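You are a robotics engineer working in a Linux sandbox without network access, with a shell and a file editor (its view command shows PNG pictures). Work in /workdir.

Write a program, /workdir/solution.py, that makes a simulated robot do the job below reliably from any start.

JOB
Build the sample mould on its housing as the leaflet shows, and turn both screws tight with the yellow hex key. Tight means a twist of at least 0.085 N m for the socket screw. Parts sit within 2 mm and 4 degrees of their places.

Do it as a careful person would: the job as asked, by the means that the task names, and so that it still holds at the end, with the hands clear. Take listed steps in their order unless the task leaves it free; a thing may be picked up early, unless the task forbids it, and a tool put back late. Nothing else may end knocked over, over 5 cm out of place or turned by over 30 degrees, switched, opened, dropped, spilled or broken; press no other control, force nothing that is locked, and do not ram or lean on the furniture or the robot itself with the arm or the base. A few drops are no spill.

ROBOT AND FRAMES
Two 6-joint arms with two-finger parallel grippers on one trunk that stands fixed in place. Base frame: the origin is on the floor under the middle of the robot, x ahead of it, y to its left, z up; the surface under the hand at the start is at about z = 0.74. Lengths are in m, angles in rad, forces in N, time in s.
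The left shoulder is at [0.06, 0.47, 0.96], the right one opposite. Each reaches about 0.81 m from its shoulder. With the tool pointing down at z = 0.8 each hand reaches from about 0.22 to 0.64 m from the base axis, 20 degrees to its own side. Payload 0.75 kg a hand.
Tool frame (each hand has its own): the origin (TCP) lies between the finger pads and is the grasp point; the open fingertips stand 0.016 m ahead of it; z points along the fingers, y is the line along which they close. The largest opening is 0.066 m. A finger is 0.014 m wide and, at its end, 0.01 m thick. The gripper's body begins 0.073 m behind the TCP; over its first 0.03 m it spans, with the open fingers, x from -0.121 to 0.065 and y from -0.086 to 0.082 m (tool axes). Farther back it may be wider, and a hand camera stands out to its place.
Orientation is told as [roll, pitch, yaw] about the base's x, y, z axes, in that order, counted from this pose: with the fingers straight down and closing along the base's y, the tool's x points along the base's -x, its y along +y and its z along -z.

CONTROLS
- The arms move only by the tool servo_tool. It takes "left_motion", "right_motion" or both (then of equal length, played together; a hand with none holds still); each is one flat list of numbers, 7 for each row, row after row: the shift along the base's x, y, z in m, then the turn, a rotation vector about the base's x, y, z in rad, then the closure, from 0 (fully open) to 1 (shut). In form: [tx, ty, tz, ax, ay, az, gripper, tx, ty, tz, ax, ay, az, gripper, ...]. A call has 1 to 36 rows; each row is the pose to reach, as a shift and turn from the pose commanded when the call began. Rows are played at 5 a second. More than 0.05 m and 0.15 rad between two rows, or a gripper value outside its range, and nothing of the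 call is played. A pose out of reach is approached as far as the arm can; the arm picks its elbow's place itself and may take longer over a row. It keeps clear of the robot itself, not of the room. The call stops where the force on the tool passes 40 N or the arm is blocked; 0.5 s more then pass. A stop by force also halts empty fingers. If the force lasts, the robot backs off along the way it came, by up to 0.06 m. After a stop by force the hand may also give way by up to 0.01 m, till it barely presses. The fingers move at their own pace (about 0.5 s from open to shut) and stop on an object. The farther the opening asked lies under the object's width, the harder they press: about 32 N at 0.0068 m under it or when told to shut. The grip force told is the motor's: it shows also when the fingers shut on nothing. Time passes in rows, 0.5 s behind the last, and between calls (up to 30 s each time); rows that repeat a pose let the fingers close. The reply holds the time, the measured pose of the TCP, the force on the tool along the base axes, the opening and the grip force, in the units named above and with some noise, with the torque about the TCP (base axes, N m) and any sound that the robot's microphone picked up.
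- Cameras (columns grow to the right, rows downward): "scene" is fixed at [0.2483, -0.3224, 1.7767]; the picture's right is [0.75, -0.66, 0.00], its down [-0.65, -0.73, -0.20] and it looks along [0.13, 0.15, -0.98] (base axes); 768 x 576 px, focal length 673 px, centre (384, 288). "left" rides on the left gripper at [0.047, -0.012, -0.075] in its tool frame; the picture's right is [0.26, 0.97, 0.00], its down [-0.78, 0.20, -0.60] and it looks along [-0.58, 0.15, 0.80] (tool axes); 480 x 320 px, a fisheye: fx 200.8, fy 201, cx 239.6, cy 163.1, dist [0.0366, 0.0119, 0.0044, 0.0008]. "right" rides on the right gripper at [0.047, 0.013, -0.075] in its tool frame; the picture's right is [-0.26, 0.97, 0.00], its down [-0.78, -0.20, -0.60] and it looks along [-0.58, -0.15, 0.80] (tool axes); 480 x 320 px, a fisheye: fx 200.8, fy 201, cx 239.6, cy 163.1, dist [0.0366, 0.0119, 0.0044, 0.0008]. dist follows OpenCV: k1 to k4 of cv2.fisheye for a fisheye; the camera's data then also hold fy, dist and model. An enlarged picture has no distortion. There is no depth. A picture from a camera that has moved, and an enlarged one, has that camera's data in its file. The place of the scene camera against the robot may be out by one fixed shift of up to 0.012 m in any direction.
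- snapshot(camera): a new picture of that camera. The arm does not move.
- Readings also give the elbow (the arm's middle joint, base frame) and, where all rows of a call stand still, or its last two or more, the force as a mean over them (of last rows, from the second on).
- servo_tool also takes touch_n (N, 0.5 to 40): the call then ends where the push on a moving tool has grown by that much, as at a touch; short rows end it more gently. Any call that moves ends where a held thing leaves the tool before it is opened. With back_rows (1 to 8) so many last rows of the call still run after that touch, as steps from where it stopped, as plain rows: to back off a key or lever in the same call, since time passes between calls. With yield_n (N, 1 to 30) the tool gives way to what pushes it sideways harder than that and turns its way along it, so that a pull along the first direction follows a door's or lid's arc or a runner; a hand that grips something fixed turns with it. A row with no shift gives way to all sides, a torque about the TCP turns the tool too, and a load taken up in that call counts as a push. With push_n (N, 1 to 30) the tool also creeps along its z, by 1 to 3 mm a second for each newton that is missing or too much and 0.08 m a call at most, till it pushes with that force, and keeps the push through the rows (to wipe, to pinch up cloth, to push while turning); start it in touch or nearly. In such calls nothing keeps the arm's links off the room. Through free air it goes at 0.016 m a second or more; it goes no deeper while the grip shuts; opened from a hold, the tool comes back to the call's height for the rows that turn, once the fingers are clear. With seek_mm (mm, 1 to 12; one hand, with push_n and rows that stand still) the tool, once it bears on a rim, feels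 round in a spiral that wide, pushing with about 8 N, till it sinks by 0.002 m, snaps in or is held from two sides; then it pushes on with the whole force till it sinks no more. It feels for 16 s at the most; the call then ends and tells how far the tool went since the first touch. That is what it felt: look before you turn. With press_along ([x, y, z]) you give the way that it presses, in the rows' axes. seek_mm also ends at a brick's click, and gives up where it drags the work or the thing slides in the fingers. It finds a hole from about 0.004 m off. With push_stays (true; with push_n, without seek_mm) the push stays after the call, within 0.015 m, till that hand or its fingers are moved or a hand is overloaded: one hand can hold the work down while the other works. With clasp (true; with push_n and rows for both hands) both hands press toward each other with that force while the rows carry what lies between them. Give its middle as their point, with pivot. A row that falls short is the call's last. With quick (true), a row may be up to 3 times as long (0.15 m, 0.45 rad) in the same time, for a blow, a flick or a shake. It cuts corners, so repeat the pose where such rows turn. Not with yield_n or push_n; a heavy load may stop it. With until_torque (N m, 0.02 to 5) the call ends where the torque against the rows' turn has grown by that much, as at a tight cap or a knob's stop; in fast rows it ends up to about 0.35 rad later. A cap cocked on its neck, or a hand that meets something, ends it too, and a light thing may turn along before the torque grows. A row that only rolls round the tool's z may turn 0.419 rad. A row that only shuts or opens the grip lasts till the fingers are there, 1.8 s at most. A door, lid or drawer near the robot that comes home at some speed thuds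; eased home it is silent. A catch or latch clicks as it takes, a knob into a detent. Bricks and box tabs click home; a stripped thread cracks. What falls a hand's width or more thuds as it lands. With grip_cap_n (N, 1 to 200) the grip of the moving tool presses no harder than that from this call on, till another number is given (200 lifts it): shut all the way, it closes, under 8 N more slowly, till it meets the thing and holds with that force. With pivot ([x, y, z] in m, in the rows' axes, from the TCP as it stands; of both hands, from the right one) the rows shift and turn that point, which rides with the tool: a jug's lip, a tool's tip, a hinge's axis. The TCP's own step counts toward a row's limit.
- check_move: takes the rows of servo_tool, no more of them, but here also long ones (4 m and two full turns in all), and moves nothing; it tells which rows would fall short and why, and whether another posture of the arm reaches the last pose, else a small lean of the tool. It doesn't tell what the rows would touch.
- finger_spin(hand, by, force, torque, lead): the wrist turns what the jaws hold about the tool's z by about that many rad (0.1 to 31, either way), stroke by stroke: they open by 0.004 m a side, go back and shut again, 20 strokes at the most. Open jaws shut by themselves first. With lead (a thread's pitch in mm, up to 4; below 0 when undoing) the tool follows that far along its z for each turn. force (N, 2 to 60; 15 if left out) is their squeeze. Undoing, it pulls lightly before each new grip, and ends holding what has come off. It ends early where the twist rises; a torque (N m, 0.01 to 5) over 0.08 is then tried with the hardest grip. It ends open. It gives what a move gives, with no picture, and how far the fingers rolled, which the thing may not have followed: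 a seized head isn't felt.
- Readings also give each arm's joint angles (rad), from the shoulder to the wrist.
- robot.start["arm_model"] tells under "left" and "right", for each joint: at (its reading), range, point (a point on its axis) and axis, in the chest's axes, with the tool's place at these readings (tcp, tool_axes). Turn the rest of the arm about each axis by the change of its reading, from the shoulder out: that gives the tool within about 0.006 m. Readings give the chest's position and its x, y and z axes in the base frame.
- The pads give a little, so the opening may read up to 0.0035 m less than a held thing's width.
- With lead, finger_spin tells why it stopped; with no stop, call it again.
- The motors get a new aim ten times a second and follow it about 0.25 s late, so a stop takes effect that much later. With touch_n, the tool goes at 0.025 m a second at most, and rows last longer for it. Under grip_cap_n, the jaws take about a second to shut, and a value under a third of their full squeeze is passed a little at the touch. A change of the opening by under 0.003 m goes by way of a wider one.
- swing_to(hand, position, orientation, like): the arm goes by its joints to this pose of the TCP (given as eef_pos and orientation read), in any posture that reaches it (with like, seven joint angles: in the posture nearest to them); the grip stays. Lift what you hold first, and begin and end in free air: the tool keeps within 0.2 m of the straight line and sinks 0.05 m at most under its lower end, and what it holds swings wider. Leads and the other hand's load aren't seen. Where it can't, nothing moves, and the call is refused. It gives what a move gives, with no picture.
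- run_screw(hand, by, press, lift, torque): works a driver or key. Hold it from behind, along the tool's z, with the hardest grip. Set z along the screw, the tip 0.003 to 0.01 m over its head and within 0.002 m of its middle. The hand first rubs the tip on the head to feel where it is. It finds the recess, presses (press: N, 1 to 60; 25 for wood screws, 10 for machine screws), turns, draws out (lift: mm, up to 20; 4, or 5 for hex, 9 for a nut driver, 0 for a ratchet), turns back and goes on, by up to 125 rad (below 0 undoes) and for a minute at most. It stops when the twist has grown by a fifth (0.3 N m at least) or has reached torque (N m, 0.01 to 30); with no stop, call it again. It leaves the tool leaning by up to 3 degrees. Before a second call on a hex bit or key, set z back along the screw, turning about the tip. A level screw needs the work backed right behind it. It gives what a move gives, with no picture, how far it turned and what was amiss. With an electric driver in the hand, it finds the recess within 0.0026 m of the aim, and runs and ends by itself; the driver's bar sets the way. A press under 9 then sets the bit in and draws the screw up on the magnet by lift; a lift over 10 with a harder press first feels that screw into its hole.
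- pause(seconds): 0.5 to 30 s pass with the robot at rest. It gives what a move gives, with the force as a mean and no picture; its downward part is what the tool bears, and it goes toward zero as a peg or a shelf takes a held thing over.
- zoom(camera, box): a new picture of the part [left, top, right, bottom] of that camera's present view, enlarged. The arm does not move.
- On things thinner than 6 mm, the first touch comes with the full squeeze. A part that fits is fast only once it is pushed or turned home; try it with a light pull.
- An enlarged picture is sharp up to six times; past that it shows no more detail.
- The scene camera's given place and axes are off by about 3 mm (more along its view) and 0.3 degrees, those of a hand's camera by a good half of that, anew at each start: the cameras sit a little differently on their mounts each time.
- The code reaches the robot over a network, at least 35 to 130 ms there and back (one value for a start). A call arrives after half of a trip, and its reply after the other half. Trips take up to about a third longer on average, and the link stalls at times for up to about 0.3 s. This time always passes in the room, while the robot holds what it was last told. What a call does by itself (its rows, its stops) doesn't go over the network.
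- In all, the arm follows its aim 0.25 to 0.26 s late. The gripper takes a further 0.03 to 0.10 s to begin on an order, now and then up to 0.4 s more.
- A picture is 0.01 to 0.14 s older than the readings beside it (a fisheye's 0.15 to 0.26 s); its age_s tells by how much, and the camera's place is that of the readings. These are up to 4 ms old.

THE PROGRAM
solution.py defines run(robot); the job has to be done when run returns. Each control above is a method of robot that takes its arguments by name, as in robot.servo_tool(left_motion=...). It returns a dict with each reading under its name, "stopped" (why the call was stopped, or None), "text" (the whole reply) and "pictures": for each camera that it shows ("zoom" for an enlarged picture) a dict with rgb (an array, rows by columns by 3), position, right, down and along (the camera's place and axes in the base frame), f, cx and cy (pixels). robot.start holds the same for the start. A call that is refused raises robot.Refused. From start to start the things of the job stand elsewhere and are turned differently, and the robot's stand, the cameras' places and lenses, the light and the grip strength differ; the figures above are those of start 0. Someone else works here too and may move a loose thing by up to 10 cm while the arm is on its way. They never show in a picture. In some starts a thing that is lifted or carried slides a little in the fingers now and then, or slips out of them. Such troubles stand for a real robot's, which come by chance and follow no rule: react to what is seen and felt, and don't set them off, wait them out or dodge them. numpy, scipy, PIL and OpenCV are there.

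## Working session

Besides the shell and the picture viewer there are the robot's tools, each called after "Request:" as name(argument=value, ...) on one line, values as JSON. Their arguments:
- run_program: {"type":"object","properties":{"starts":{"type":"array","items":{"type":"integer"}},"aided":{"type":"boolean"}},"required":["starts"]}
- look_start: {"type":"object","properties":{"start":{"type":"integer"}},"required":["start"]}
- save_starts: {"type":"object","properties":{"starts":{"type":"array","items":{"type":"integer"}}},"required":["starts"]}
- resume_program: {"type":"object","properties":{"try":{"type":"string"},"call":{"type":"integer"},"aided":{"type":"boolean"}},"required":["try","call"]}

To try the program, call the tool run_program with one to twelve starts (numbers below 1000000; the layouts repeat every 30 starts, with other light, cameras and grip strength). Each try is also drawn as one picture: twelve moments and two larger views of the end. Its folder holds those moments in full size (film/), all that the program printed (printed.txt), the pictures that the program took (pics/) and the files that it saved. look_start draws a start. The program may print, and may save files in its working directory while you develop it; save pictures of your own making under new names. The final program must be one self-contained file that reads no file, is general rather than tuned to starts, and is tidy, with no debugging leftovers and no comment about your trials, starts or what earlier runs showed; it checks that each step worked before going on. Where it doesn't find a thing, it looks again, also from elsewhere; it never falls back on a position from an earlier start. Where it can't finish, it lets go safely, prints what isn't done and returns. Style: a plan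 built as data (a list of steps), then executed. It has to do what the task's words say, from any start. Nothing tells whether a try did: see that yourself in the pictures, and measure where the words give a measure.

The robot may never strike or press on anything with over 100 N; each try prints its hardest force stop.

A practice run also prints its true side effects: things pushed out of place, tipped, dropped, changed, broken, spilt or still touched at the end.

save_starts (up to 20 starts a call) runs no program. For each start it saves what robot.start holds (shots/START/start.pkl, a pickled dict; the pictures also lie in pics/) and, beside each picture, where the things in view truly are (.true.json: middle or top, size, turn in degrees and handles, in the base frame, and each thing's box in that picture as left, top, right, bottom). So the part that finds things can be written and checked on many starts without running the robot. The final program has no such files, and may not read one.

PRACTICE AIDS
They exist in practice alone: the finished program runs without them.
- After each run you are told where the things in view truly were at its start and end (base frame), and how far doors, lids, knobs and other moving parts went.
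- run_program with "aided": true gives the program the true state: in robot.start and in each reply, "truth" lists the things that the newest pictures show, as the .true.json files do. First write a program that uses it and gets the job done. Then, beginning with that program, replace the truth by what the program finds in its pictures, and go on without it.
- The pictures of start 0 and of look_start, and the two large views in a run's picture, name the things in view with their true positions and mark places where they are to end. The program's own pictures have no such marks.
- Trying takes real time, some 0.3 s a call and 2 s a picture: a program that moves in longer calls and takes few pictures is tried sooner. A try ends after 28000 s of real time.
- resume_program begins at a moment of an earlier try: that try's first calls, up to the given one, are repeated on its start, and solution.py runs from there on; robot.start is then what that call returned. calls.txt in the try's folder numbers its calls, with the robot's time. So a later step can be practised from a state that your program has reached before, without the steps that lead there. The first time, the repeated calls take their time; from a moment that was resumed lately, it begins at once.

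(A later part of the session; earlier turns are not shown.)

```bash
cd /workdir && cat src/j_handle.py src/k_build.py
```

```text
# ---------------------------------------------------------------- taking and putting

IN_HAND = (1.0, 0.15, 1.0), (0.4, 2, 0.4)
SLIDE = (0.7, 0.03, 0.7), (0.1, 1.5, 0.1)
SLIP = (5, 0.1, 5), (0.3, 10, 0.3)


def resting(T):
    """The spread of a thing that was put down in this pose."""
    return spread_of((1.5, 1.5, 0.05), (0.1, 0.1, 2), T[:3, :3].T)


class Handler(Surveyor):
    """Takes parts and puts them down."""

    def lift_for(self, thing):
        return min(np.ptp(thing.corners[:, 2]), 0.04) + 0.016

    def slides_freely(self, thing, end):
        obstacles = self.obstacles([thing], 0)
        way = [(thing.shape, between(thing.world, end, share)) for share in np.linspace(0.125, 1, 8)]
        return self.on_table(carry(end, thing.shape.corners)) and (
            obstacles.room(way, 0.01) >= 0.7 * obstacles.room([(thing.shape, thing.world)], 0.01) - 0.5 * MM)

    def sources(self, thing):
        """The ways to take a part: as it lies or, if it is too heavy to lift out there, drawn nearer first."""
        where = self.arms, thing.kind, thing.world, self.obstacles([thing], 0), self.lift_for(thing)
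        yield Station(*where)
        out = min(((thing.middle - arm.chain.shoulder) * [1, 1, 0] for arm in self.arms), key=norm)
        if thing.kind in HEAVY and norm(out) > HEAVY_REACH - 0.02:
            for length, turn in product(np.arange(0.02, 0.13, 0.02), (0, 25, -25, 50, -50)):
                slide = -length * rot(UP * turn * DEG) @ unit(out)
                if norm(out + slide) < HEAVY_REACH - 0.02 and self.slides_freely(thing, shifted(thing.world, slide)):
                    yield Station(*where, slide=slide)
                    return

    def relays(self, thing, found):
        """Free places on the table for a part, upright or lying as it was found."""
        obstacles, stations = self.obstacles([thing], 0), []
        lying = min(attitudes_of(thing.kind), key=lambda attitude: abs(tilt_of(attitude) - tilt_of(found)))
        attitudes = [pose(UP * TABLE)] + [shifted(lying, UP * TABLE)] * int(tilt_of(lying) > 0.2)
        turns = range(0, 180 if PINCHES[thing.kind][0].half else 1, 30), range(0, 360, 30)
        for x, y in product(np.arange(0.27, 0.55, 0.045), np.arange(-0.45, 0.36, 0.05)):
            for attitude, yaws in zip(attitudes, turns):
                for yaw in yaws:
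                    T = flat((x, y, 0), yaw * DEG) @ attitude
                    room = obstacles.room([(thing.shape, T)], 0.04)
                    corners = carry(T, thing.shape.corners)
                    if room > 0.015 and self.on_table(corners) and corners[:, 0].min() > 0.23:
                        stations.append(Station(self.arms, thing.kind, T, obstacles, self.lift_for(thing),
                                                extra=((0.04 - room) / 0.02) ** 2))
        return stations

    def chain_to(self, thing, goals):
        relays = None
        for source in self.sources(thing):
            if np.isfinite(source.least).any():
                chain = cheapest_chain(source, [], goals, 17.0)
                if not chain:
                    relays = relays or self.relays(thing, thing.world)
                    chain = cheapest_chain(source, relays, goals)
                if chain:
                    return chain
        return None

    def loose(self):
        return [thing for thing in self.things if thing.parent is None and not thing.fixed]

    def neighbours(self, thing, within):
        """The loose parts near this one, the nearest first."""
        body = Obstacles([(thing.shape, thing.world)], 0)
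        rooms = {t: body.room([(t.shape, t.world)], within) for t in self.loose() if t is not thing}
        return sorted((t for t in rooms if rooms[t] < within), key=rooms.get)

    def burdens(self, thing):
        return [t for t in self.neighbours(thing, 3 * MM)
                if t.corners[:, 2].min() > thing.corners[:, 2].min() + 4 * MM and t.kind != 'pin']

    def best_shove(self, thing):
        """The push that most cheaply brings a plate to where it can be gripped, and the plate's pose after it."""
        obstacles, lift, best = self.obstacles([thing], 0), self.lift_for(thing), (np.inf, None, None)
        for quarter, skew, length in product(range(4), (0, 20, -20), (0.03, 0.055, 0.08, 0.11, 0.14)):
            way = -heading(yaw_of(thing.world) + quarter * np.pi / 2 + skew * DEG)
            end = shifted(turned(thing.world, UP * skew * DEG, thing.middle), length * way)
            if self.slides_freely(thing, end):
                slide = (length + 0.003 + abs(skew) * 0.0005) * way
                cost, hop = Station(self.arms, thing.kind, thing.world, obstacles, lift, (0,), lifted=False,
                                    slide=slide, rakes=rakes_of(thing.kind, quarter, skew)).best()
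                if hop:
                    cost += Station(self.arms, thing.kind, end, obstacles, lift).best()[0] + 30 * length + abs(skew) / 4
                    best = min(best, (cost, hop, end), key=lambda option: option[0])
        return best[1:]

    def make_way(self, thing):
        """Shove a plate that can't be gripped, or move a part that lies on it or hems it in."""
        burdens = self.burdens(thing)
        hop, end = self.best_shove(thing) if 'plate' in thing.kind and not burdens else (None, None)
        if hop:
            return self.shove(thing, hop, end)
        for other in burdens or self.neighbours(thing, 0.09):
            places = [place for place in self.relays(other, other.world) if norm(place.T[:3, 3] - thing.middle) > 0.15]
            for source in self.sources(other) if places and not self.burdens(other) else ():
                chain = cheapest_chain(source, [], places)
                if chain:
                    self.pick(other, chain[0])
                    return self.put(other, chain[0])
        raise Trouble(f'no grip leads the {thing.kind} to its place')

    def inspect(self, arm, thing):
        """Measure a part from the hand, with what lies round it."""
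        around = thing.middle + box_corners((-1, 1), (-1, 1), (0,)) * 0.035
        view = self.hand_view(arm, np.vstack([thing.corners, around]))
        if thing is arm.held:
            self.check_hold(thing, [view])
        if not self.study([view], self.sights(), [thing]):
            if thing is not arm.held:
                self.forget(thing)
            raise Trouble(f'the {thing.kind} is not where it was')

    def check_hold(self, thing, views):
        """A held thing may have slid in the fingers: search widely, and go by that if the views agree better."""
        self.belief.loosen(thing, self.in_grip(thing, *SLIDE))
        near = self.belief.fit(views, [thing], self.things).run()
        near.undo()
        wide = self.belief.fit(views, [thing], self.things)
        wide.prior[:6, :6] += self.in_grip(thing, *SLIP)
        slid = wide.run(1500).things[0].T
        wide.undo()
        if wide.quality() > near.quality() + 0.05:
            log('SLID', thing.kind, mmdeg(gap(thing.T, slid)), near.quality(), wide.quality())
            thing.T = slid
            self.belief.enter(thing, self.in_grip(thing, *IN_HAND))

    def has_slid(self, arm, hop, shift, turn):
        """Has the held thing moved in the fingers by more than this, against the grip as it was planned?"""
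        step = gap(np.eye(4), arm.held.T @ inv(hop.take.station.T) @ hop.take.tool)
        return norm(step[:3]) > shift or norm(step[3:]) > turn

    def attach(self, arm, thing, grip):
        """The pads have centred the part and turned it square to themselves."""
        planned = inv(grip)
        step = gap(planned, inv(arm.T) @ thing.world)
        middle = carry(inv(arm.T), thing.middle) * [1, 0, 1] + carry(planned, thing.shape.middle) * [0, 1, 0]
        T = nudged(planned, step * [0, 0, 0, 0, 1, 0])
        thing.T, thing.parent = shifted(T, middle - carry(T, thing.shape.middle)), arm
        arm.held, arm.gripped = thing, arm.width
        self.belief.enter(thing, self.in_grip(thing, *IN_HAND))

    def in_grip(self, thing, shift, turn):
        """The spread of a held part that may shift along the tool's axes and turn about the pads."""
        back = inv(thing.T)
        lever = np.eye(6)
        lever[:3, 3:] = np.cross(carry(back, FINGERTIP / 2), np.eye(3)).T
        return lever @ spread_of(shift, turn, back[:3, :3]) @ lever.T

    def detach(self, arm, parent, T, spread):
        thing, arm.held = arm.held, None
        thing.T, thing.parent = T, parent
        self.belief.enter(thing, spread)

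    def reach_for(self, thing, hop):
        """Bring the fingers to their place at a part; return that place in the part's axes."""
        arm, station = hop.arm, hop.take.station
        grip = inv(station.T) @ hop.take.tool
        self.open_hand(arm, hop.take.opening)
        self.travel(arm, shifted(thing.world @ grip, UP * station.lift))
        self.belief.loosen(thing, resting(thing.T))
        self.inspect(arm, thing)
        arm.glide(shifted(thing.world @ grip, UP * min(station.lift - 0.01, 0.03)), 0.02)
        arm.glide(shifted(thing.world @ grip, UP * 0.006), 0.012)
        self.inspect(arm, thing)
        arm.glide(shifted(thing.world @ grip, UP * MM))
        arm.settle(thing.world @ grip, FINGERTIP, 1.0, 0.8)
        return grip

    def shove(self, thing, hop, end):
        arm, station = hop.arm, hop.take.station
        self.reach_for(thing, hop)
        arm.glide(shifted(arm.T, station.slide), 0.01, free=False)
        thing.T = end
        self.belief.enter(thing, spread_of((6, 6, 0.05), (0.1, 0.1, 6)))
        arm.glide(shifted(arm.T, UP * station.lift), 0.015)
        self.inspect(arm, thing)

    def take_hold(self, thing, hop):
        arm, station = hop.arm, hop.take.station
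        grip = self.reach_for(thing, hop)
        arm.grip(max(hop.width - 0.009, 0))
        if not -4.2 * MM < arm.width - hop.width < 2 * MM:
            arm.grip(hop.take.opening)
            arm.glide(shifted(arm.T, UP * station.lift))
            raise Trouble(f'the {arm.side} hand missed the {thing.kind}')
        self.attach(arm, thing, grip)

    def pick(self, thing, hop):
        arm, station = hop.arm, hop.take.station
        self.take_hold(thing, hop)
        arm.hop = hop
        if station.slide.any():
            arm.glide(shifted(arm.T, station.slide + UP * MM), 0.01, free=False)
        arm.glide(shifted(arm.T, UP * min(station.lift, 0.04)), 0.015)
        self.inspect(arm, thing)

    def release(self, arm, hop, parent, T, spread):
        self.detach(arm, parent, T, spread)
        arm.grip(hop.give.opening, 0.004)
        arm.glide(shifted(arm.T, UP * hop.give.station.lift), 0.02)

    def put(self, thing, hop, look=True):
        """Set the held part down. If it has turned far in the fingers, it is left to right itself."""
        arm = hop.arm
        goal = hop.give.T @ inv(hop.take.T) @ hop.take.station.T

        def aim(height):
            turn = gap(goal @ inv(thing.T), hop.give.tool)[3:]
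            T = turned(goal, unit(turn) * max(norm(turn) - 6 * DEG, 0), carry(goal, thing.shape.middle))
            lowest = [carry(place, thing.shape.corners)[:, 2].min() for place in (goal, T)]
            return shifted(T, UP * (height + lowest[0] - lowest[1])) @ inv(thing.T)

        self.travel(arm, aim(0.025))
        for height in (0.006, -0.0007):
            if look:
                self.inspect(arm, thing)
            arm.glide(aim(height), 0.01, free=height > 0)
        T = shifted(goal, (thing.middle - carry(goal, thing.shape.middle)) * [1, 1, 0])
        self.release(arm, hop, None, T, resting(T))
        self.inspect(arm, thing)

    def withdraw(self, arm):
        """Go straight up till the hand and its load are clear of everything."""
        obstacles = self.obstacles()
        for _ in range(12):
            if obstacles.room(arm.bodies(), 0.008) >= 0.008:
                return
            arm.step_to(self.raised(arm, arm.q, 0.011), free=False)

    def put_back(self, arm, look):
        """Set the held part where it was or, if that wasn't the bare table, on a free place."""
        hop, take = arm.hop, arm.hop.take
        give = take._replace(T=shifted(take.T, take.station.slide), tool=shifted(take.tool, take.station.slide))
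        if carry(take.T, arm.held.shape.corners)[:, 2].min() > TABLE + 2.5 * MM:
            places = sorted(self.relays(arm.held, take.station.T), key=lambda place: place.least[hop.choice])
            give = next(filter(None, (place.stop_for(hop.choice) for place in places)), give)
        self.withdraw(arm)
        self.put(arm.held, hop._replace(give=give), look)

    def let_go(self, arm):
        thing = arm.held
        self.detach(arm, None, thing.world, resting(thing.world))
        self.forget(thing)
        arm.grip(min(arm.width + 0.007, WIDEST), 0.004)

    def free_hand(self, arm):
        """Set down what the hand holds, as gently as may be, and take the hand out of the way."""
        for look in (True, False):
            if arm.held and not arm.emptied:
                with suppress(Trouble):
                    self.put_back(arm, look)
        if arm.held:
            self.let_go(arm)
        self.withdraw(arm)
        self.park(arm)


# ---------------------------------------------------------------- building

# A part's place in the housing's axes, and the heights of its foot at which it meets something on its way; in mm.
Seat = namedtuple('Seat', 'kind x z gates within')
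SEATED = spread_of((0.4, 0.4, 0.15), (0.3, 0.3, 0.6))
DROPPED_IN = spread_of((0.6, 0.6, 1.2), (1.2, 1.2, 0.8))


def place_of(seat, above=0):
    return pose(np.array([seat.x, 0, seat.z + above]) * MM)


class Builder(Handler):
    """Sets parts into the mould."""

    seat = None

    def seat_stations(self, seat, thing):
        """Where a part may be let go: in its place or, well down on the guide posts, a little above it."""
        obstacles = self.obstacles([thing], 0)
        return [Station(self.arms, seat.kind, self.housing.world @ place_of(seat, drop), obstacles,
                        (seat.gates[0] - seat.z - drop + 14) * MM, (7, 4), 0.35 * drop, weight=2, lifted=False)
                for drop in (0, 8, 16, 26) if drop == 0 or seat.z + drop < seat.gates[-1] - 20]

    def fetch(self, seat):
        """Take up a part for this seat, by way of the table if need be; return it and its last hop."""
        for _ in range(7):
            things = [thing for thing in self.loose() if thing.kind == seat.kind]
            if not things:
                raise Trouble(f'no {seat.kind} is to be seen')
            chains = [(thing, self.chain_to(thing, self.seat_stations(seat, thing)))
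                      for thing in things if not self.burdens(thing)]
            chains = [(thing, chain) for thing, chain in chains if chain]
            if not chains:
                self.make_way(things[0])
                continue
            thing, chain = min(chains, key=lambda option: option[1][0].cost)
            self.pick(thing, chain[0])
            if len(chain) == 1:
                return thing, chain[0]
            self.put(thing, chain[0])
        raise Trouble(f'the {seat.kind} does not come within reach')

    def base_of(self, seat):
        return self.all_of('key stand')[0] if seat.kind == 'key' else self.housing

    def post_helper(self, arm, marks, poses):
        """Let the other hand look on, out of the way of these poses."""
        postures = [arm.q] + [q for q in map(arm.joints_for, poses) if q is not None]
        T = self.vantage(arm.other, marks, [body for q in postures for body in arm.bodies(q, loaded=False)])
        if T is not None and T is not arm.other.T:
            rows = self.free_route(arm.other, arm.other.joints_for(T))
            if rows is not None:
                self.go(arm.other, rows)

    def watch(self, arm, things, points, sure):
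        """Measure things with every camera that sees these points."""
        arm.other.rest()
        views = [self.hand_view(arm, points)]
        if in_sight(self.scene.world[:3, 3], points, [], self.screens()).mean() > 0.3:
            views.append(self.scene_view(points))
        if np.abs(arm.other.fisheye(points).mean(0) / arm.other.lens[2] - 0.5).max() < 0.35:
            views.append(self.hand_view(arm.other, points))
        if arm.held:
            self.check_hold(arm.held, views)
        if not self.study(views, things, sure):
            raise Trouble(f'the {sure[0].kind} is not seen where it should be')

    def watch_seat(self, arm, thing, seat):
        base = self.base_of(seat)
        around = box_corners((seat.x - 35, seat.x + 35), (-27, 27), (seat.gates[0] - 15, seat.gates[0] + 5))
        points = np.vstack([thing.corners, carry(base.world, around * MM)])
        self.watch(arm, [t for t in self.things if t is thing or base in t.lineage()], points, [thing])

    def mount(self, seat):
        self.seat = seat
        thing = next((t for t in self.all_of(seat.kind) if t.parent is self.housing and abs(t.T[0, 3] / MM - seat.x) < 8), None)
        if thing:
            hop = self.revisit(thing, seat)
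        else:
            thing, hop = self.fetch(seat)
            twin = inv(hop.give.station.T) @ hop.give.T @ inv(hop.take.T) @ hop.take.station.T
            insertion = Insertion(self, hop, seat, place_of(seat) @ twin)
            insertion.approach()
            insertion.run()
        for _ in range(3):
            if self.seated(hop.arm, thing, seat):
                return
            hop = hop._replace(take=hop.give)
            self.take_hold(thing, hop)
            insertion = Insertion(self, hop, seat, place_of(seat))
            hop.arm.glide(insertion.aim(insertion.height + 2), free=False)
            insertion.run()
        raise Trouble(f'the {seat.kind} does not come to rest in its place')

    def revisit(self, thing, seat):
        """Bring the hands back to a seat, one of them ready to take the part in it."""
        hop = min((station.best() for station in self.seat_stations(seat, thing)), key=lambda option: option[0])[1]
        if hop is None:
            raise Trouble(f'no hand reaches the place of the {seat.kind}')
        self.open_hand(hop.arm, hop.take.opening)
        self.travel(hop.arm, shifted(hop.take.tool, UP * hop.take.station.lift))
        self.post_helper(hop.arm, thing.corners, [hop.take.tool])
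        return hop

    def seated(self, arm, thing, seat):
        """Look whether a part that was let go lies in its place."""
        try:
            self.watch_seat(arm, thing, seat)
        except Trouble:
            self.forget(thing)
            raise
        step = gap(place_of(seat), thing.T)
        log('seated', seat.kind, mmdeg(step))
        if step[2] > 1.6 * MM or norm(step[3:5]) > (8 if seat.kind == 'screw' else 3) * DEG:
            return False
        thing.T = shifted(place_of(seat), step[:3] * [1, 1, 0])
        self.belief.enter(thing, SEATED)
        return True

    def look_into_seat(self):
        """A part that was lost over the mould may have fallen into its place."""
        seat = self.seat
        if seat and seat.kind in self.missing() and norm((self.letdowns[-1][1] - self.housing.middle)[:2]) < 0.08:
            thing = self.add(seat.kind, place_of(seat), DROPPED_IN)
            thing.parent = self.housing
            try:
                self.watch_seat(self.revisit(thing, seat).arm, thing, seat)
            except Trouble:
                self.things.remove(thing)


class Insertion:
    """Lowers a held thing to its goal, which is told in the axes of the housing or of the key's stand.

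    From the height of free fall down it is guided on all sides, and may be let go if the hand gets no lower.
    """

    def __init__(self, cell, hop, seat, goal):
        self.cell, self.hop, self.arm, self.thing, self.seat, self.goal = cell, hop, hop.arm, hop.arm.held, seat, goal
        self.foot = carry(inv(goal), np.array([seat.x, 0, seat.z]) * MM)
        self.base, self.aside = cell.base_of(seat), np.zeros(2)
        drop = (inv(self.base.world) @ hop.give.station.T)[2, 3] / MM - seat.z
        self.floor = seat.z + (drop + 2 if drop > 4 else 0)
        self.free_fall = min(self.floor + 12, seat.gates[-1] - 4)

    def aim(self, height):
        T = shifted(self.goal, np.r_[self.aside, height - self.seat.z] * MM)
        return self.base.world @ T @ inv(self.thing.T)

    @property
    def height(self):
        return carry(inv(self.base.world) @ self.thing.world, self.foot)[2] / MM

    def measure(self):
        cell, arm = self.cell, self.arm
        cell.watch_seat(arm, self.thing, self.seat)
        room = cell.obstacles().room([(arm.shape, self.aim(self.free_fall))], 0)
        log('  room', round(room / MM, 1))
        if self.seat.kind != 'key' and (room < -1.5 * MM or cell.has_slid(arm, self.hop, 0.012, 20 * DEG)):
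            raise Trouble(f'the {self.thing.kind} has slid in the fingers')

    def lower(self):
        """Go down, slowly and only when well aimed at each gate, till the part stops; is it home?"""
        arm, seat, point, stalls = self.arm, self.seat, carry(self.thing.T, self.foot), 0
        for count in range(50):
            height = self.height
            gates = [gate for gate in seat.gates if gate < height + 2]
            ahead = height - max(gates + [self.floor])
            astray = norm(arm.miss(self.aim(height), point)[:2]) / MM - seat.within - 0.02 * count
            log('  lower', round(height, 1), mmdeg(arm.miss(self.aim(height), point)), arm.wrench[:3], stalls)
            if height < self.floor - 0.3 or stalls > (3 if height < self.floor + 1.5 else 4):
                break
            step = min(2.5, ahead + 1 - 1.5 * astray) if gates and ahead > 0.5 and not stalls else 2.5 + 1.5 * stalls
            if ahead > 7 and not stalls:
                arm.step_to(arm.joints_for(self.aim(height - min(ahead - 4, 9))), free=False)
            else:
                dither = 0.8 * MM * heading(2.4 * count) * (stalls > 0 and height > self.floor + 2)
                arm.creep(shifted(self.aim(height - step), dither), point)
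            stalls = stalls + 1 if step > (2 if ahead > 1 else 1) and height - self.height < 0.3 else 0
        return self.height < self.floor + 2.8

    def approach(self):
        arm, seat = self.arm, self.seat
        self.cell.travel(arm, self.aim(seat.gates[0] + 14))
        corners = SHAPES[seat.kind].corners
        half = np.abs(corners[corners[:, 2] < 0.03, :2]).max(0) / MM + 2
        marks = box_corners(seat.x + half[0] * np.array([-1, 0, 1]), (-half[1], half[1]), (seat.gates[0] + 2,))
        self.cell.post_helper(arm, carry(self.base.world, marks * MM), [self.aim(self.floor)])
        self.measure()
        arm.glide(self.aim(seat.gates[0] + 3.5), 0.006)

    def feel_way_in(self):
        for attempt in range(12):
            self.measure()
            with suppress(Stopped):
                if self.lower():
                    return
            log(' STUCK', self.height)
            if attempt and self.height < self.free_fall:
                return
            self.aside = 0.45 * np.sqrt(attempt) * heading(2.4 * attempt)[:2]
            self.arm.glide(self.aim(self.height + 3.5), free=False)
        raise Trouble(f'the {self.thing.kind} does not go in')

    def run(self):
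        """Set the thing in and let go; after trouble, draw it back out."""
        try:
            self.feel_way_in()
        except Trouble:
            if not self.arm.emptied and self.height < self.seat.gates[0] + 5:
                self.arm.glide(self.aim(self.seat.gates[0] + 10), 0.008, free=False)
            raise
        if self.seat.kind == 'key':
            self.cell.release(self.arm, self.hop, self.base, self.goal, IN_STAND)
        else:
            self.cell.release(self.arm, self.hop, self.base, place_of(self.seat), DROPPED_IN)
```

```bash
cd /workdir && cat src/c_fit.py src/y_dev.py; cat e19.py; cat t4.py; cat rp.py; cat kl2.py
```

```text
# ---------------------------------------------------------------- pictures and edge fitting

DIRECTIONS = 8


def camera_pose(picture):
    axes = np.array([picture['right'], picture['down'], picture['along']], float).T
    u, _, vt = np.linalg.svd(axes)
    return pose(picture['position'], u @ vt)


class View:
    """An undistorted picture, the node of its camera and the things that may block it."""

    def __init__(self, picture, node, screens=()):
        self.rgb = np.asarray(picture['rgb'])[..., :3]
        self.f = float(picture['f'])
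        self.centre = np.array([picture['cx'], picture['cy']], float) - 0.5
        self.size = np.array(self.rgb.shape[1::-1])
        self.node, self.screens = node, list(screens)
        self.maps = {}

    @cached_property
    def smooth(self):
        return cv2.GaussianBlur(self.rgb.astype(np.float32), (0, 0), 0.8)

    @cached_property
    def edges(self):
        return oriented_edges(self.smooth)

    def part(self, low, high, scale=1.0):
        """The view between two corners, at another scale."""
        low = np.clip(low, 0, self.size - 16).astype(int)
        high = np.clip(high, low + 16, self.size).astype(int)
        rgb = cv2.resize(self.rgb[low[1]:high[1], low[0]:high[0]], None, fx=scale, fy=scale, interpolation=cv2.INTER_AREA)
        cx, cy = (self.centre + 0.5 - low) * scale
        return View(dict(rgb=rgb, f=self.f * scale, cx=cx, cy=cy), self.node, self.screens)

    def around(self, points, margin):
        pixels = self.project(points)[0]
        return self.part(pixels.min(0) - margin, pixels.max(0) + margin)

    def project(self, points):
        local = carry(inv(self.node.world), points)
        depth = np.maximum(local[..., 2:], 1e-4)
        return self.centre + self.f * local[..., :2] / depth, local[..., 2]

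    def inside(self, pixels, border=3):
        return np.all((pixels > border) & (pixels < self.size - 1 - border), -1)

    def on_plane(self, pixels, height):
        T = self.node.world
        flat_rays = (np.asarray(pixels, float) - self.centre) / self.f
        rays = np.concatenate([flat_rays, np.ones_like(flat_rays[..., :1])], -1) @ T[:3, :3].T
        return T[:3, 3] + rays * ((height - T[2, 3]) / rays[..., 2:])

    def colours(self, pixels):
        pixels = np.asarray(pixels, np.float32)
        grid = pixels.reshape(len(pixels), -1, 2)
        found = cv2.remap(self.smooth, grid[..., 0], grid[..., 1], cv2.INTER_LINEAR, borderMode=cv2.BORDER_REPLICATE)
        return found.reshape(pixels.shape[:-1] + (3,))

    def edge_evidence(self, blur, directions, pixels):
        """How much of an edge lies across these directions near these pixels."""
        shrink = max(1, blur // 2)
        if blur not in self.maps:
            kernel = np.ones((2 * int(blur / 2 + 0.5) + 1,) * 2, np.uint8)
            self.maps[blur] = np.array([
                cv2.GaussianBlur(cv2.dilate(m, kernel)[::shrink, ::shrink], (0, 0), 0.6 * blur / shrink)
                for m in self.edges])
        maps = self.maps[blur]
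        columns, rows = (np.clip((pixels[..., k] / shrink + 0.5).astype(np.int32), 0, maps.shape[2 - k] - 1)
                         for k in (0, 1))
        return maps[directions, rows, columns]

    def straight_evidence(self, blur, directions, pixels):
        """The same, less for edges that run the other way."""
        crossed = (directions + DIRECTIONS // 2) % DIRECTIONS
        return self.edge_evidence(blur, directions, pixels) - 0.5 * self.edge_evidence(blur, crossed, pixels)

    def clear(self, points, things):
        return in_sight(self.node.world[:3, 3], points, [(t.shape, t.world) for t in things], self.screens)


def in_sight(eye, points, bodies, screens):
    """Which points no body and no screen hides from the eye. Screens are less exact, so they count as larger."""
    seen = np.ones(len(points), bool)
    lengths = np.linalg.norm(points - eye, axis=1)
    rays = (points - eye) / lengths[:, None]

    def passing(middle, radius):
        along = np.clip(rays @ middle, 0, lengths)
        return seen & (middle @ middle - along * (2 * rays @ middle - along) < (radius + 2 * MM) ** 2)

    for (shape, T), grown in [(b, -0.12 * MM) for b in bodies] + [(s, 0.3 * MM) for s in screens]:
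        if not shape.solids or not passing(carry(T, shape.middle) - eye, shape.radius).any():
            continue
        local_eye, local = (eye - T[:3, 3]) @ T[:3, :3], (points - T[:3, 3]) @ T[:3, :3]
        for solid in shape.solids:
            near = passing(carry(T, solid.middle) - eye, solid.radius)
            if near.any() and solid.outside(local_eye) > grown:
                seen[near] = ~solid.hides(local_eye, local[near], grown)
    return seen


def oriented_edges(image, level=3.0):
    gx = cv2.Sobel(image, cv2.CV_32F, 1, 0, scale=1 / 8)
    gy = cv2.Sobel(image, cv2.CV_32F, 0, 1, scale=1 / 8)
    xx, yy, xy = (cv2.GaussianBlur(m.mean(2), (0, 0), 0.7) for m in (gx * gx, gy * gy, gx * gy))
    strength = np.sqrt(np.hypot(xx - yy, 2 * xy))
    weight = strength ** 2 / (strength ** 2 + level ** 2)
    cos, sin = (xx - yy) / (strength ** 2 + 1e-6), 2 * xy / (strength ** 2 + 1e-6)
    angles = np.arange(DIRECTIONS, dtype=np.float32) * np.float32(2 * np.pi / DIRECTIONS)
    return np.array([weight * np.maximum(cos * np.cos(a) + sin * np.sin(a), 0) ** 2 for a in angles], np.float32)


class Trace:
    """The edge points of one thing in one view, and how they move with the free nodes."""

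    def __init__(self, view, thing, others, free, spacing, whole=False):
        camera, T = view.node.world, thing.world
        eye = carry(inv(T), camera[:3, 3])
        step = spacing * max(norm(eye) - 0.03, 0.05) / view.f
        points, directions, numbers = thing.shape.edge_points(eye, step)
        points, directions = carry(T, points), directions @ T[:3, :3].T
        pixels, depth = view.project(points)
        along = view.project(points + 1e-4 * directions)[0] - pixels
        speed = np.linalg.norm(along, axis=1)
        keep = (whole | view.inside(pixels)) & (depth > 0.02) & (speed * depth > 0.2e-4 * view.f)
        keep[keep] = in_sight(camera[:3, 3], points[keep], [(t.shape, t.world) for t in others], () if whole else view.screens)
        self.view, self.thing = view, thing
        self.pixels, self.numbers, points = pixels[keep], numbers[keep], points[keep]
        self.points, self.along = points, along[keep] / speed[keep, None]
        self.normals = self.along[:, ::-1] * [-1, 1]
        self.directions = np.round(np.arctan2(*self.normals.T[::-1]) / np.pi * DIRECTIONS).astype(int) % DIRECTIONS
        slope = (self.pixels - view.centre) / view.f
        lens = (camera[:3, :2].T[None] - slope[..., None] * camera[:3, 2]) * (view.f / depth[keep])[:, None, None]
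        self.motion = np.zeros((len(points), 2, 6 * len(free)))
        for k, node in enumerate(free):
            sign = (node in thing.lineage()) - (node in view.node.lineage())
            if sign:
                W = node.world
                arms = np.cross((points - W[:3, 3])[:, None], lens)
                self.motion[..., 6 * k:6 * k + 6] = sign * np.concatenate([lens @ W[:3, :3], arms @ W[:3, :3]], -1)
        self.rows = np.einsum('ni,nij->nj', self.normals, self.motion)

    def search(self, reach):
        """The strongest few edges along each point's normal: their offsets and how sure each is."""
        steps = np.arange(-reach - 1.5, reach + 1.6, 0.5)
        line = self.pixels[:, None] + steps[None, :, None] * self.normals[:, None]
        profile = sum(self.view.colours(line + s * self.along[:, None]) for s in (-1.5, 0, 1.5)) / 3
        slope = np.sqrt(((profile[:, 2:] - profile[:, :-2]) ** 2).mean(-1))
        left, middle, right = slope[:, :-2], slope[:, 1:-1], slope[:, 2:]
        peaks = np.where((middle > left) & (middle >= right), middle, 0)
        best = np.argsort(-peaks, 1)[:, :4]
        a, b, c, height = (np.take_along_axis(m, best, 1) for m in (left, middle, right, peaks))
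        self.offsets = steps[2:-2][best] + 0.25 * (c - a) / np.maximum(2 * b - a - c, 1e-3) * (height > 0)
        self.sureness = height ** 2 / (height ** 2 + 2.5 ** 2) * np.sqrt(height / np.maximum(height[:, :1], 1e-6))


class Fit:
    """Moves the free nodes until the things' edges lie on the edges in the views."""

    def __init__(self, views, things, free, prior, blockers=()):
        self.views, self.things, self.free = list(views), list(things), list(free)
        self.blockers = list(dict.fromkeys(self.things + list(blockers)))
        self.start = [node.T.copy() for node in self.free]
        self.prior = self.covariance = prior
        self.support, self.seen = {}, {}

    def traces(self, spacing):
        found = [Trace(view, thing, self.blockers, self.free, spacing) for view in self.views for thing in self.things]
        return [trace for trace in found if len(trace.pixels) > 2]

    def offset(self):
        steps = [inv(T) @ node.T for T, node in zip(self.start, self.free)]
        return np.concatenate([np.r_[S[:3, 3], rotvec(S)] for S in steps])

    def move(self, step):
        for node, part in zip(self.free, step.reshape(-1, 6)):
            Node.correct(node, part)

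    def undo(self):
        for T, node in zip(self.start, self.free):
            node.T = T.copy()

    def run(self, tries=800):
        """Search as widely as the prior asks for, then refine."""
        traces = self.traces(9)
        if traces:
            root = np.linalg.cholesky(self.prior)
            rows = np.vstack([t.rows for t in traces]) @ root
            sweeps, ways = np.linalg.svd(rows / np.sqrt(len(rows)), full_matrices=False)[1:]
            if norm(sweeps) > 2.5:
                self.rough(traces, root @ ways[sweeps > 0.5][:8].T, norm(sweeps), tries)
            self.fine((7, 4, 3) if norm(sweeps) > 1.2 else (4, 3))
        return self

    def rough(self, traces, root, sweep, tries):
        """A random search over the prior, narrowing round the best guesses."""
        random = np.random.default_rng(0)
        size = root.shape[1]
        guesses = random.standard_normal((tries, size)) * random.choice([0.7, 1.4], (tries, 1))
        guesses[0] = 0
        count = sum(len(t.pixels) for t in traces)
        for blur in [b for b in (12, 8, 8, 5, 5, 3, 3, 2, 2) if b <= max(3, 0.7 * sweep)]:
            score = -0.004 * (guesses ** 2).sum(1)
            for t in traces:
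                moves = (t.motion @ root).reshape(-1, size).astype(np.float32)
                at = (guesses.astype(np.float32) @ moves.T).reshape(tries, -1, 2) + t.pixels.astype(np.float32)
                score = score + t.view.edge_evidence(blur, t.directions, at).sum(1) / count
            best = guesses[np.argsort(-score)[:tries // 25]]
            parents = best[(random.random(tries) ** 2 * len(best)).astype(int)]
            mix = best[random.integers(len(best), size=tries)] - best[random.integers(len(best), size=tries)]
            guesses = parents + mix * random.random((tries, 1)) * 0.7 + random.standard_normal((tries, size)) * min(
                0.3, 0.25 * blur / sweep)
            guesses[:len(best)] = best
        self.move(root @ guesses[0])

    def fine(self, reaches=(8, 4, 3)):
        """Least squares on the edges found near each point, each weighed by how well it agrees."""
        information = np.linalg.inv(self.prior)
        for reach in reaches:
            traces = self.traces(5)
            self.support, self.seen = dict.fromkeys(self.things, 0.0), dict.fromkeys(self.things, 0)
            if not traces:
                break
            for t in traces:
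                t.search(reach)
            rows = np.vstack([t.rows for t in traces])
            offsets = np.vstack([t.offsets for t in traces])
            sureness = np.vstack([t.sureness for t in traces])
            share = np.concatenate([1 / np.sqrt(np.bincount(t.numbers)[t.numbers]) for t in traces])
            pull, step = information @ self.offset(), np.zeros(len(information))
            for width in np.geomspace(reach / 2, max(0.8, reach / 6), 7):
                misses = offsets - (rows @ step)[:, None]
                likely = sureness * np.exp(-0.5 * (misses / width) ** 2)
                weights = likely / (likely.sum(1, keepdims=True) + 0.15)
                scaled = weights * share[:, None] / max(0.6, 0.5 * width) ** 2
                normal = rows.T @ (rows * scaled.sum(1)[:, None]) + information
                step = np.linalg.solve(normal, rows.T @ (scaled * offsets).sum(1) - pull)
            self.covariance = np.linalg.inv(normal)
            self.move(step)
            hits = (sureness * np.exp(-0.5 * (misses / 1.2) ** 2)).max(1)
            for t, part in zip(traces, np.split(hits, np.cumsum([len(t.pixels) for t in traces]))):
                self.support[t.thing] += part.sum()
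                self.seen[t.thing] += len(part)
        return self

    def quality(self, things=None):
        """The share of the things' visible edges that the views bear out."""
        things = self.things if things is None else things
        return sum(self.support.get(t, 0) for t in things) / (sum(self.seen.get(t, 0) for t in things) + 5)

    def spread(self, node):
        k = 6 * self.free.index(node)
        return self.covariance[k:k + 6, k:k + 6]


import pickle, time, os, sys, traceback
LOGF = open('log.txt', 'w')
CALLS = [0]
NOW = [0.0]
def mmdeg(g): return np.round(np.r_[g[:3] / MM, g[3:] / DEG], 2)
np.set_printoptions(precision=4, suppress=True, linewidth=200)
def log(*a):
    print(f'[{CALLS[0]} {NOW[0]:.0f}s]', *a, file=LOGF, flush=True)
class Spy:
    def __init__(s, robot):
        s.r = robot; s.start = robot.start; s.Refused = robot.Refused; s.truth = robot.start.get('truth')
    def __getattr__(s, n):
        f = getattr(s.r, n)
        def g(**k):
            r = f(**k); CALLS[0] += 1; NOW[0] = r.get('time') or NOW[0]; s.last = r
            if r.get('truth'): s.truth = r['truth']
            if r.get('stopped'): log('STOPPED', n, r['stopped'])
            for line in r.get('text', '').split('\n'):
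                if any(w in line for w in ('sound', 'heard', 'short', 'reach')): log('NOTE', line[:200])
            return r
        return g
def overlay(view, things, blockers=()):
    im = np.ascontiguousarray(view.rgb.astype(np.uint8))
    for t in things:
        tr = Trace(view, t, list(dict.fromkeys(list(things) + list(blockers))), [], 5)
        for p in tr.pixels: cv2.circle(im, tuple(np.round(p * 16).astype(int).tolist()), 10, (255, 0, 255), -1, cv2.LINE_AA, 4)
    return im
os.makedirs('ov', exist_ok=True)
_zoom = Cell.zoom
def zoom(s, camera, *a):
    v = _zoom(s, camera, *a); v.tag = f'{CALLS[0]:04d}_{camera[0]}'; v.shown = []
    return v
Cell.zoom = zoom
_run = Fit.run
def frun(s, *a, **k):
    t0 = time.process_time(); _run(s, *a, **k)
    if all(hasattr(v, 'tag') for v in s.views) and not QUIET[0]:
        off = s.offset().reshape(-1, 6)
        log('fit', [v.tag for v in s.views], f'Q={s.quality():.2f} cpu={time.process_time() - t0:.1f}',
            ' '.join(f"{getattr(t, 'kind', '?')[:7]}:{s.quality([t]):.2f}/{s.seen.get(t, 0)}" for t in s.things if s.seen.get(t, 0)),
            '|', ' '.join(f"{getattr(n, 'kind', getattr(n, 'side', 'cam'))[:7]}{np.round(mmdeg(o), 1).tolist()}" for n, o in zip(s.free, off) if np.abs(mmdeg(o)).max() > 0.5))
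        for v in s.views:
            v.shown = list(dict.fromkeys(v.shown + s.things))
            cv2.imwrite(f'ov/{v.tag}.jpg', overlay(v, v.shown, s.blockers)[..., ::-1], [1, 88])
    return s
QUIET = [False]
Fit.run = frun
NAMES = {'ejector plate': 'ejector plate', 'retainer plate': 'retainer plate', 'core plate': 'core plate', 'core insert': 'insert',
         'cavity plate': 'cavity plate', 'sprue bush': 'bush', 'ejector pin': 'pin', 'return spring': 'spring', 'socket screw': 'screw'}
def from_truth(cell, tr=None):
    tr = tr or cell.robot.start['truth']
    pin = max((t['centre'] for t in tr if t['name'] == 'ejector pin'), key=lambda c: c[1]); o = np.array([pin[0], pin[1], TABLE])
    for kind, d in (('housing', (.17, -.205)), ('pin rack', (0, -.055)), ('screw rack', (-.015, -.475)), ('key stand', (.09, -.585))):
        cell.add(kind, flat(o + [*d, 0], -90 * DEG), spread_of((1, 1, .05), (.02, .02, .3)) if kind != 'screw rack' else spread_of((8, 8, .05), (.02, .02, .3)))
    cell.add('key', flat([0, 0, .004], 0), spread_of((1, 1, .1), (1, 1, 2))).parent = cell.all_of('key stand')[0]
    cell.add('leaflet', flat(o + [.46, -.205, 0], -90 * DEG), spread_of(1, 1)).fixed = True
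    for t in tr:
        if t['name'] in NAMES:
            cell.add(NAMES[t['name']], flat([*t['centre'][:2], t['foot_top_z'][0]], t['yaw'] * DEG * (SORTS[NAMES[t['name']]].folds < 12)), spread_of((1, 1, .05), (.1, .1, 1)))
    cell.stocked = True
class _Pk(pickle.Pickler):
    def persistent_id(s, o):
        if isinstance(o, Spy): return ('robot', 0)
        if isinstance(o, type) and globals().get(o.__name__) is o: return ('cls', o.__name__)
        if isinstance(o, Shape):
            for k, v in SHAPES.items():
                if v is o: return ('shape', k)
            return ('none', 0)
        if isinstance(o, View): return ('none', 0)
def checkpoint(cell, name, extra=None):
    with open(f'ck_{name}.pkl', 'wb') as f: _Pk(f).dump((cell, CALLS[0], extra))
    log('CHECKPOINT', name, CALLS[0])
Hop.__new__.__defaults__ = (0, 0)
def restore(path, robot):
    class U(pickle.Unpickler):
        def persistent_load(s, p):
            return {'robot': lambda: robot, 'cls': lambda: globals()[p[1]], 'shape': lambda: SHAPES[p[1]], 'none': lambda: None}[p[0]]()
    cell, CALLS[0], extra = U(open(path, 'rb')).load()
    for arm in cell.arms: arm.shape = hand_shape(round(arm.width / MM), arm.sign); arm.__dict__.setdefault('mishaps', [])
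    cell.__dict__.setdefault('errand', None)
    return cell, extra
def describe(chain):
    if not chain: return 'none'
    def one(s): return f"{np.round(s.T[:2, 3], 2).tolist()} dir{np.round(s.tool[:3, 2], 2).tolist()} op{s.opening / MM:.0f}"
    return ' ; '.join(f"{h.arm.side}{' SLIDE' + str(np.round(h.take.station.slide[:2], 2)) if h.take.station.slide.any() else ''} G{np.round((inv(h.take.T) @ h.take.tool)[:3, 3] / MM).tolist()} {one(h.take)} -> {one(h.give)}" for h in chain)
_chain_to = Handler.chain_to
def chain_to(s, thing, goals):
    t0 = time.process_time(); c = _chain_to(s, thing, goals); log('chain', thing.kind, f'cpu={time.process_time() - t0:.1f}', describe(c)); return c
Handler.chain_to = chain_to
_grip = Arm.grip
def grip(s, *a):
    T = s.T; w = _grip(s, *a); log('grip', s.side, round(a[0] / MM, 1), '->', round(w / MM, 1), mmdeg(gap(T, s.T))); return w
Arm.grip = grip

def refind(cell, kind):
    for arm in cell.arms: cell.park(arm)
    cell.robot.snapshot(camera='scene')
    for t in cell.robot.truth:
        if NAMES.get(t['name']) == kind and all(norm(x.middle[:2] - t['centre'][:2]) > .004 for x in cell.all_of(kind)):
            x = max((x for x in cell.all_of(kind) if x.parent is None), key=lambda x: min(norm(x.middle[:2] - u['centre'][:2]) for u in cell.robot.truth if NAMES.get(u['name']) == kind))
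            x.T = flat([*t['centre'][:2], t['foot_top_z'][0]], t['yaw'] * DEG); cell.belief.enter(x, resting(x.T)); log('refound', kind, t['centre'])
REC = []
_call = Arm.call
def call(s, control, **k):
    q0, t0 = s.q, NOW[0]; r = _call(s, control, **k)
    REC.append(dict(n=CALLS[0], side=s.side, control=control, q0=q0, q=s.q, dt=NOW[0] - t0, wrench=s.wrench, held=getattr(s.held, 'kind', None), stopped=r['stopped'], cmd=s.command))
    return r
Arm.call = call
_check = Arm.check
def check(s, r):
    REC[-1]['cmd'] = s.command; _check(s, r)
Arm.check = check
def dump(): pickle.dump(REC, open('rec.pkl', 'wb'))

def tr(cell,name='socket screw'):
    return [(t['centre'],t['yaw'],t['foot_top_z']) for t in cell.robot.truth or [] if t['name']==name]
def state(s,*a):
    L=inv(s.cell.housing.world)@s.key.world
    log(*a,'tip',np.round(s.tip,2),'yaw',round(s.angle/DEG,1),'lean',np.round(L[:2,2]/DEG,1),'lag',np.round((s.arm.q-s.arm.command)*1e3,1),'w',s.arm.wrench,'width',s.arm.width,'left',round(s.turns_left*360))
    if a[0]=='measured' and s.cell.robot.truth: log('   truth',tr(s.cell))
Driving.state=state

_carry_out, _main, _print = carry_out, run, print
def print(*a, **k):
    if not k: log('PRINT', *a); a = [' '.join(map(str, a))[:110]]
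    _print(*a, **k)
def carry_out(fitter, step):
    log('#####', step.title, f'cpu={time.process_time():.0f}')
    ok = _carry_out(fitter, step); checkpoint(fitter, str([s.title for s in PLAN].index(step.title))); dump(); return ok
def run(robot):
    _main(Spy(robot)); log('END', f'cpu={time.process_time():.0f}'); _print(f'calls {CALLS[0]} time {NOW[0]:.0f} cpu {time.process_time():.0f}')
_scan = Surveyor.scan
def scan(s):
    v = _scan(s); cv2.imwrite(f'ov/{CALLS[0]:04d}_scan.jpg', v.rgb[..., ::-1], [1, 90]); return v
Surveyor.scan = scan
_seek = Surveyor.seek
def seek(s, view, area=None):
    if s.missing() and s.stocked or area is not None:
        checkpoint(s, f'seek{CALLS[0]}', dict(rgb=np.asarray(view.rgb).astype(np.uint8), f=view.f, centre=view.centre, node=view.node, area=area))
    return _seek(s, view, area)
Surveyor.seek = seek
PLAN=PLAN[:5]
from dev import *
import os; os.chdir('/tmp'); exec(open('/workdir/src/y_dev.py').read()); os.chdir('/workdir')
print=_print; log=print if "-v" in sys.argv else (lambda *a: None); sys.argv=[a for a in sys.argv if a!="-v"]
SEATS=[s.arguments[0] for s in PLAN[4:16]]
class Fake:
    def __init__(s,n):
        s.start=pickle.load(open(f'shots/{n}/start.pkl','rb')); s.Refused=Exception
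        tr={}
        for f in glob.glob(f'shots/{n}/pics/*.true.json'):
            d=json.load(open(f)); d=d if isinstance(d,list) else d.get('things',d)
            for t in d: tr[(t['name'],tuple(t['centre']))]=t
        s.start['truth']=list(tr.values())
if __name__=='__main__':
  for n in map(int,sys.argv[1:]):
    print('=== start',n)
    cell=Fitter(Fake(n)); from_truth(cell)
    for seat in SEATS:
        th=[t for t in cell.all_of(seat.kind) if t.parent is None]
        if not th: continue
        cell.chain_to(th[0],cell.seat_stations(seat,th[0]))
        th[0].parent=cell.housing; th[0].T=pose(np.array([seat.x,0,seat.z])*MM)
# offline replay of a recorded run: pictures by call number, joint states by call number
from t4 import *
import re
def pics_of(run):
    d=f'/workdir/runs/{run}'
    calls=[int(l.split()[0]) for l in open(d+'/calls.txt') if l.split()[-1] in('zoom','snapshot')]
    files=sorted((f for f in glob.glob(d+'/pics/*.png') if not os.path.basename(f).startswith('000_')),key=lambda f:int(os.path.basename(f).split('_')[0]))
    files=[f for f in files if f.endswith(('zoom.png','scene.png'))]
    assert len(files)==len(calls),(len(files),len(calls))
    return dict(zip(calls,files))
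def picture(f):
    p=json.load(open(f[:-3]+'json')); p['rgb']=np.asarray(Image.open(f).convert('RGB')); return p
class Replay:
    def __init__(s,run,ck):
        s.run=run; s.cell,_=restore(f'/workdir/runs/{run}/ck_{ck}.pkl',Fake(0)); s.n=CALLS[0]
        s.rec={r['n']:r for r in pickle.load(open(f'/workdir/runs/{run}/rec.pkl','rb'))}; s.pics=pics_of(run)
        s.tags={int(f[:4]):f[5] for f in os.listdir(f'/workdir/runs/{run}/ov') if f[6]=='.'}
        s.grips={int(m[1]):(m[2],float(m[3]),float(m[4])) for m in (re.match(r'\[(\d+) \S+ grip (\w+) (\S+) -> (\S+)',l) for l in open(f'/workdir/runs/{run}/log.txt')) if m}
    def events(s,end):
        cell=s.cell; views=[]
        while s.n<end:
            s.n+=1; n=s.n; CALLS[0]=n
            if n in s.rec:
                if views: yield 'views',views; views=[]
                r=s.rec[n]; arm=cell.arms[r['side']=='right']
                for a,q in ((arm,r['q']),(arm.other,arm.other.q)):
                    T=a.chain.fk(q); w=s.grips[n][2]*MM if n in s.grips and a is arm else a.width
                    a.sense({a.side+'_orientation':Rotation.from_matrix(T[:3,:3]@TOOL_DOWN).as_euler('xyz'),a.side+'_joint angles':np.insert(q,2,0),a.side+'_eef_pos':T[:3,3],a.side+'_grip_width':w,a.side+'_wrist_force':r['wrench'][:3],a.side+'_torque':r['wrench'][3:]})
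                if n in s.grips: yield 'grip',(arm,)+s.grips[n][1:]
            elif n in s.tags:
                t=s.tags[n]; node=cell.scene if t=='s' else cell.arms[t=='r'].camera
                v=View(picture(s.pics[n]),node,cell.screens()); v.name=f'{n}{t}'; views.append(v)
import sys,re
lo=int(sys.argv[2]); hi=int(sys.argv[3]) if len(sys.argv)>3 else 1e9
for l in open(f'/workdir/runs/{sys.argv[1]}/log.txt'):
    m=re.match(r'\[(\d+) (\d+)s\] (.*)',l)
    if not m or not lo<=int(m[1])<=hi or ' fit ' in l: continue
    t=m[3]; f=lambda k:[float(x) for x in re.findall(r'-?\d+\.?\d*',re.search(k+r' \[(.*?)\]',t)[1])]
    if ' tip ' in t:
        tip,lag,w=f('tip'),f('lag'),f(' w')
        print(m[1],t.split(' tip')[0],f"r{(tip[0]**2+tip[1]**2)**.5:.1f} z{tip[2]:.1f}",'yaw',re.search(r'yaw (\S+)',t)[1],f'lag6 {lag[5]:.0f} tz {w[5]} w',re.search(r'width (\S+)',t)[1],'left',t.split('left')[1].strip())
    elif 'truth' in t: print('     ',re.findall(r'\], (-?\d+)\.0, \[(\S+),',t))
    else: print(m[1],t[:150])
```

```bash
cd /workdir && ls runs | tail -14; grep -n "again" runs/029_start41/log.txt | head -5 | cut -c1-250; python3 kl2.py 029_start41 1000 1700 | grep -v "^[0-9]* measured" | tail -40
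```

```text
027_start92
027_start98
028_start34
028_start63
028_start92
028_start98
029_start31
029_start35
029_start36
029_start37
029_start38
029_start39
029_start41
029_start47
700:[1365 1734s] again False tip [-0.56 -0.12 -3.54] yaw -262.3 lean [0.8 0.3] lag [ -1.4  -6.   13.2  -1.9 -12.4 -24.7] w [ -9.7  -11.     3.4    0.34   0.11   0.83] width 0.0155 left 0
1543   lower 46.8 [ 0.06  0.23 -0.    0.09 -0.6   0.18] [-4.  -2.2  2.8] 0
1544   lower 45.2 [-0.14 -0.56  0.    0.21 -0.78  0.09] [-11.9  -3.9   0.8] 0
1545   lower 43.5 [-0.26 -0.76  0.    0.1  -0.87  0.16] [-6.4 -0.1  3. ] 0
1546   lower 40.0 [ 0.46 -0.14  0.    0.34 -1.22  0.43] [-11.1  -3.   -0.3] 0
1548   lower 31.9 [ 0.16 -0.51  0.   -0.17 -0.37 -0.13] [13.7  5.1 -4.1] 0
1550   lower 22.8 [ 0.43 -0.82  0.    0.06 -0.44 -0.08] [ 1.2 -0.6  4.5] 0
1551   lower 15.1 [-0.09 -0.94  0.    0.05 -0.35 -0.45] [1.8 3.1 5.8] 0
1552   lower 10.2 [-0.01 -0.94  0.    0.05 -0.34 -0.06] [-0.9  3.5  9. ] 0
1553   lower 9.9 [ 0.03 -0.84  0.    0.17 -0.42 -0.22] [-12.7  -1.1   3.4] 1
1554   lower 9.7 [-0.41 -0.93  0.    0.17 -0.56 -0.17] [-14.8  -1.1   4.6] 2
1555   lower 8.0 [-0.71 -1.02 -0.    0.3  -0.79 -0.11] [-14.3  -1.6   5.5] 0
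1556   lower 6.2 [-0.31 -1.12  0.    0.24 -0.83  0.32] [-8.5 -0.4  5.1] 0
1557   lower 4.8 [-0.47 -1.12  0.    0.47 -0.86  0.35] [-12.1  -0.6   7.5] 0
1558   lower 4.7 [-0.49 -1.11  0.    0.47 -0.95  0.42] [-12.1   0.2  10.6] 1
1559   lower 4.7 [-0.74 -1.01 -0.    0.59 -1.03  0.49] [-13.5  -0.3  11. ] 2
1560   lower 4.7 [-1.15 -0.82 -0.    0.76 -1.02  0.78] [-14.8  -0.7  11.8] 3
1561   lower 4.5 [-1.73 -0.82 -0.    0.76 -1.02  0.9 ] [-17.3   0.7  13. ] 4
1563 grip right 32.0 -> 31.9 [-0.92  0.89  0.29  0.16  0.33 -0.36]
1604 grip right 7.0 -> 15.2 [-0.9   0.2   0.11 -0.01  0.2   0.11]
1616 SLID key [-0.38 -0.03 -2.75  1.05 -1.58  1.24] 0.7042757941454032 0.7980451261630377
1616 PRINT Trouble at "tighten the first screw": the key is not seen where it should be
1621   room 0.0
1628 SLID key [ 1.52 -0.22  3.26  0.    1.19 -0.22] 0.6151551417910759 0.6758564976309868
1628   room 0.0
1628   lower 42.6 [ 0.44  0.93 -0.    1.84  0.47  0.01] [-4.4  0.9 -4. ] 0
1630   lower 35.4 [-0.92  0.01 -0.    0.13  0.14 -0.12] [-10.9   3.5   0. ] 0
1632   lower 27.2 [-0.14  0.21 -0.   -0.03  0.2   0.19] [ 2.5 -0.7  3.8] 0
1633   lower 18.9 [-0.65 -0.56 -0.   -0.18  0.21  0.18] [ 2.4 -2.2  4.9] 0
1634   lower 10.6 [ 0.68 -0.02  0.   -0.08 -0.13 -0.31] [ 1.3 -0.9  4.6] 0
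1635   lower 10.2 [ 0.26  0.48 -0.    0.09 -0.07 -0.28] [-10.7   2.6   1.5] 0
1636   lower 10.5 [-1.02  0.07 -0.    0.09  0.02 -0.34] [-12.6   1.8   1.2] 1
1637   lower 9.5 [-0.63 -0.63 -0.    0.09 -0.07 -0.39] [-8.7 -0.4  2.2] 0
1638   lower 8.4 [-0.27 -0.3  -0.    0.15 -0.27 -0.5 ] [-7.3  2.5  1.1] 0
1639   lower 6.9 [ 0.02 -0.63  0.   -0.02 -0.38 -0.44] [-10.8   3.9   1.6] 0
1640   lower 4.3 [-0.3  -0.15 -0.   -0.02 -0.48 -0.5 ] [-11.    2.6   2.3] 0
1641   lower 1.7 [ 0.23  0.18  0.    0.05 -0.82 -0.52] [-10.6   2.8   1.5] 0
1643 grip right 32.0 -> 32.1 [ 0.   -0.1   0.21  0.    0.    0.06]
1686 grip right 7.0 -> 15.4 [-0.29 -0.39  0.82 -0.17 -0.02 -0.24]
1700 PRINT Trouble at "tighten the first screw": the key is not seen where it should be
1700 CHECKPOINT 16 1700
```

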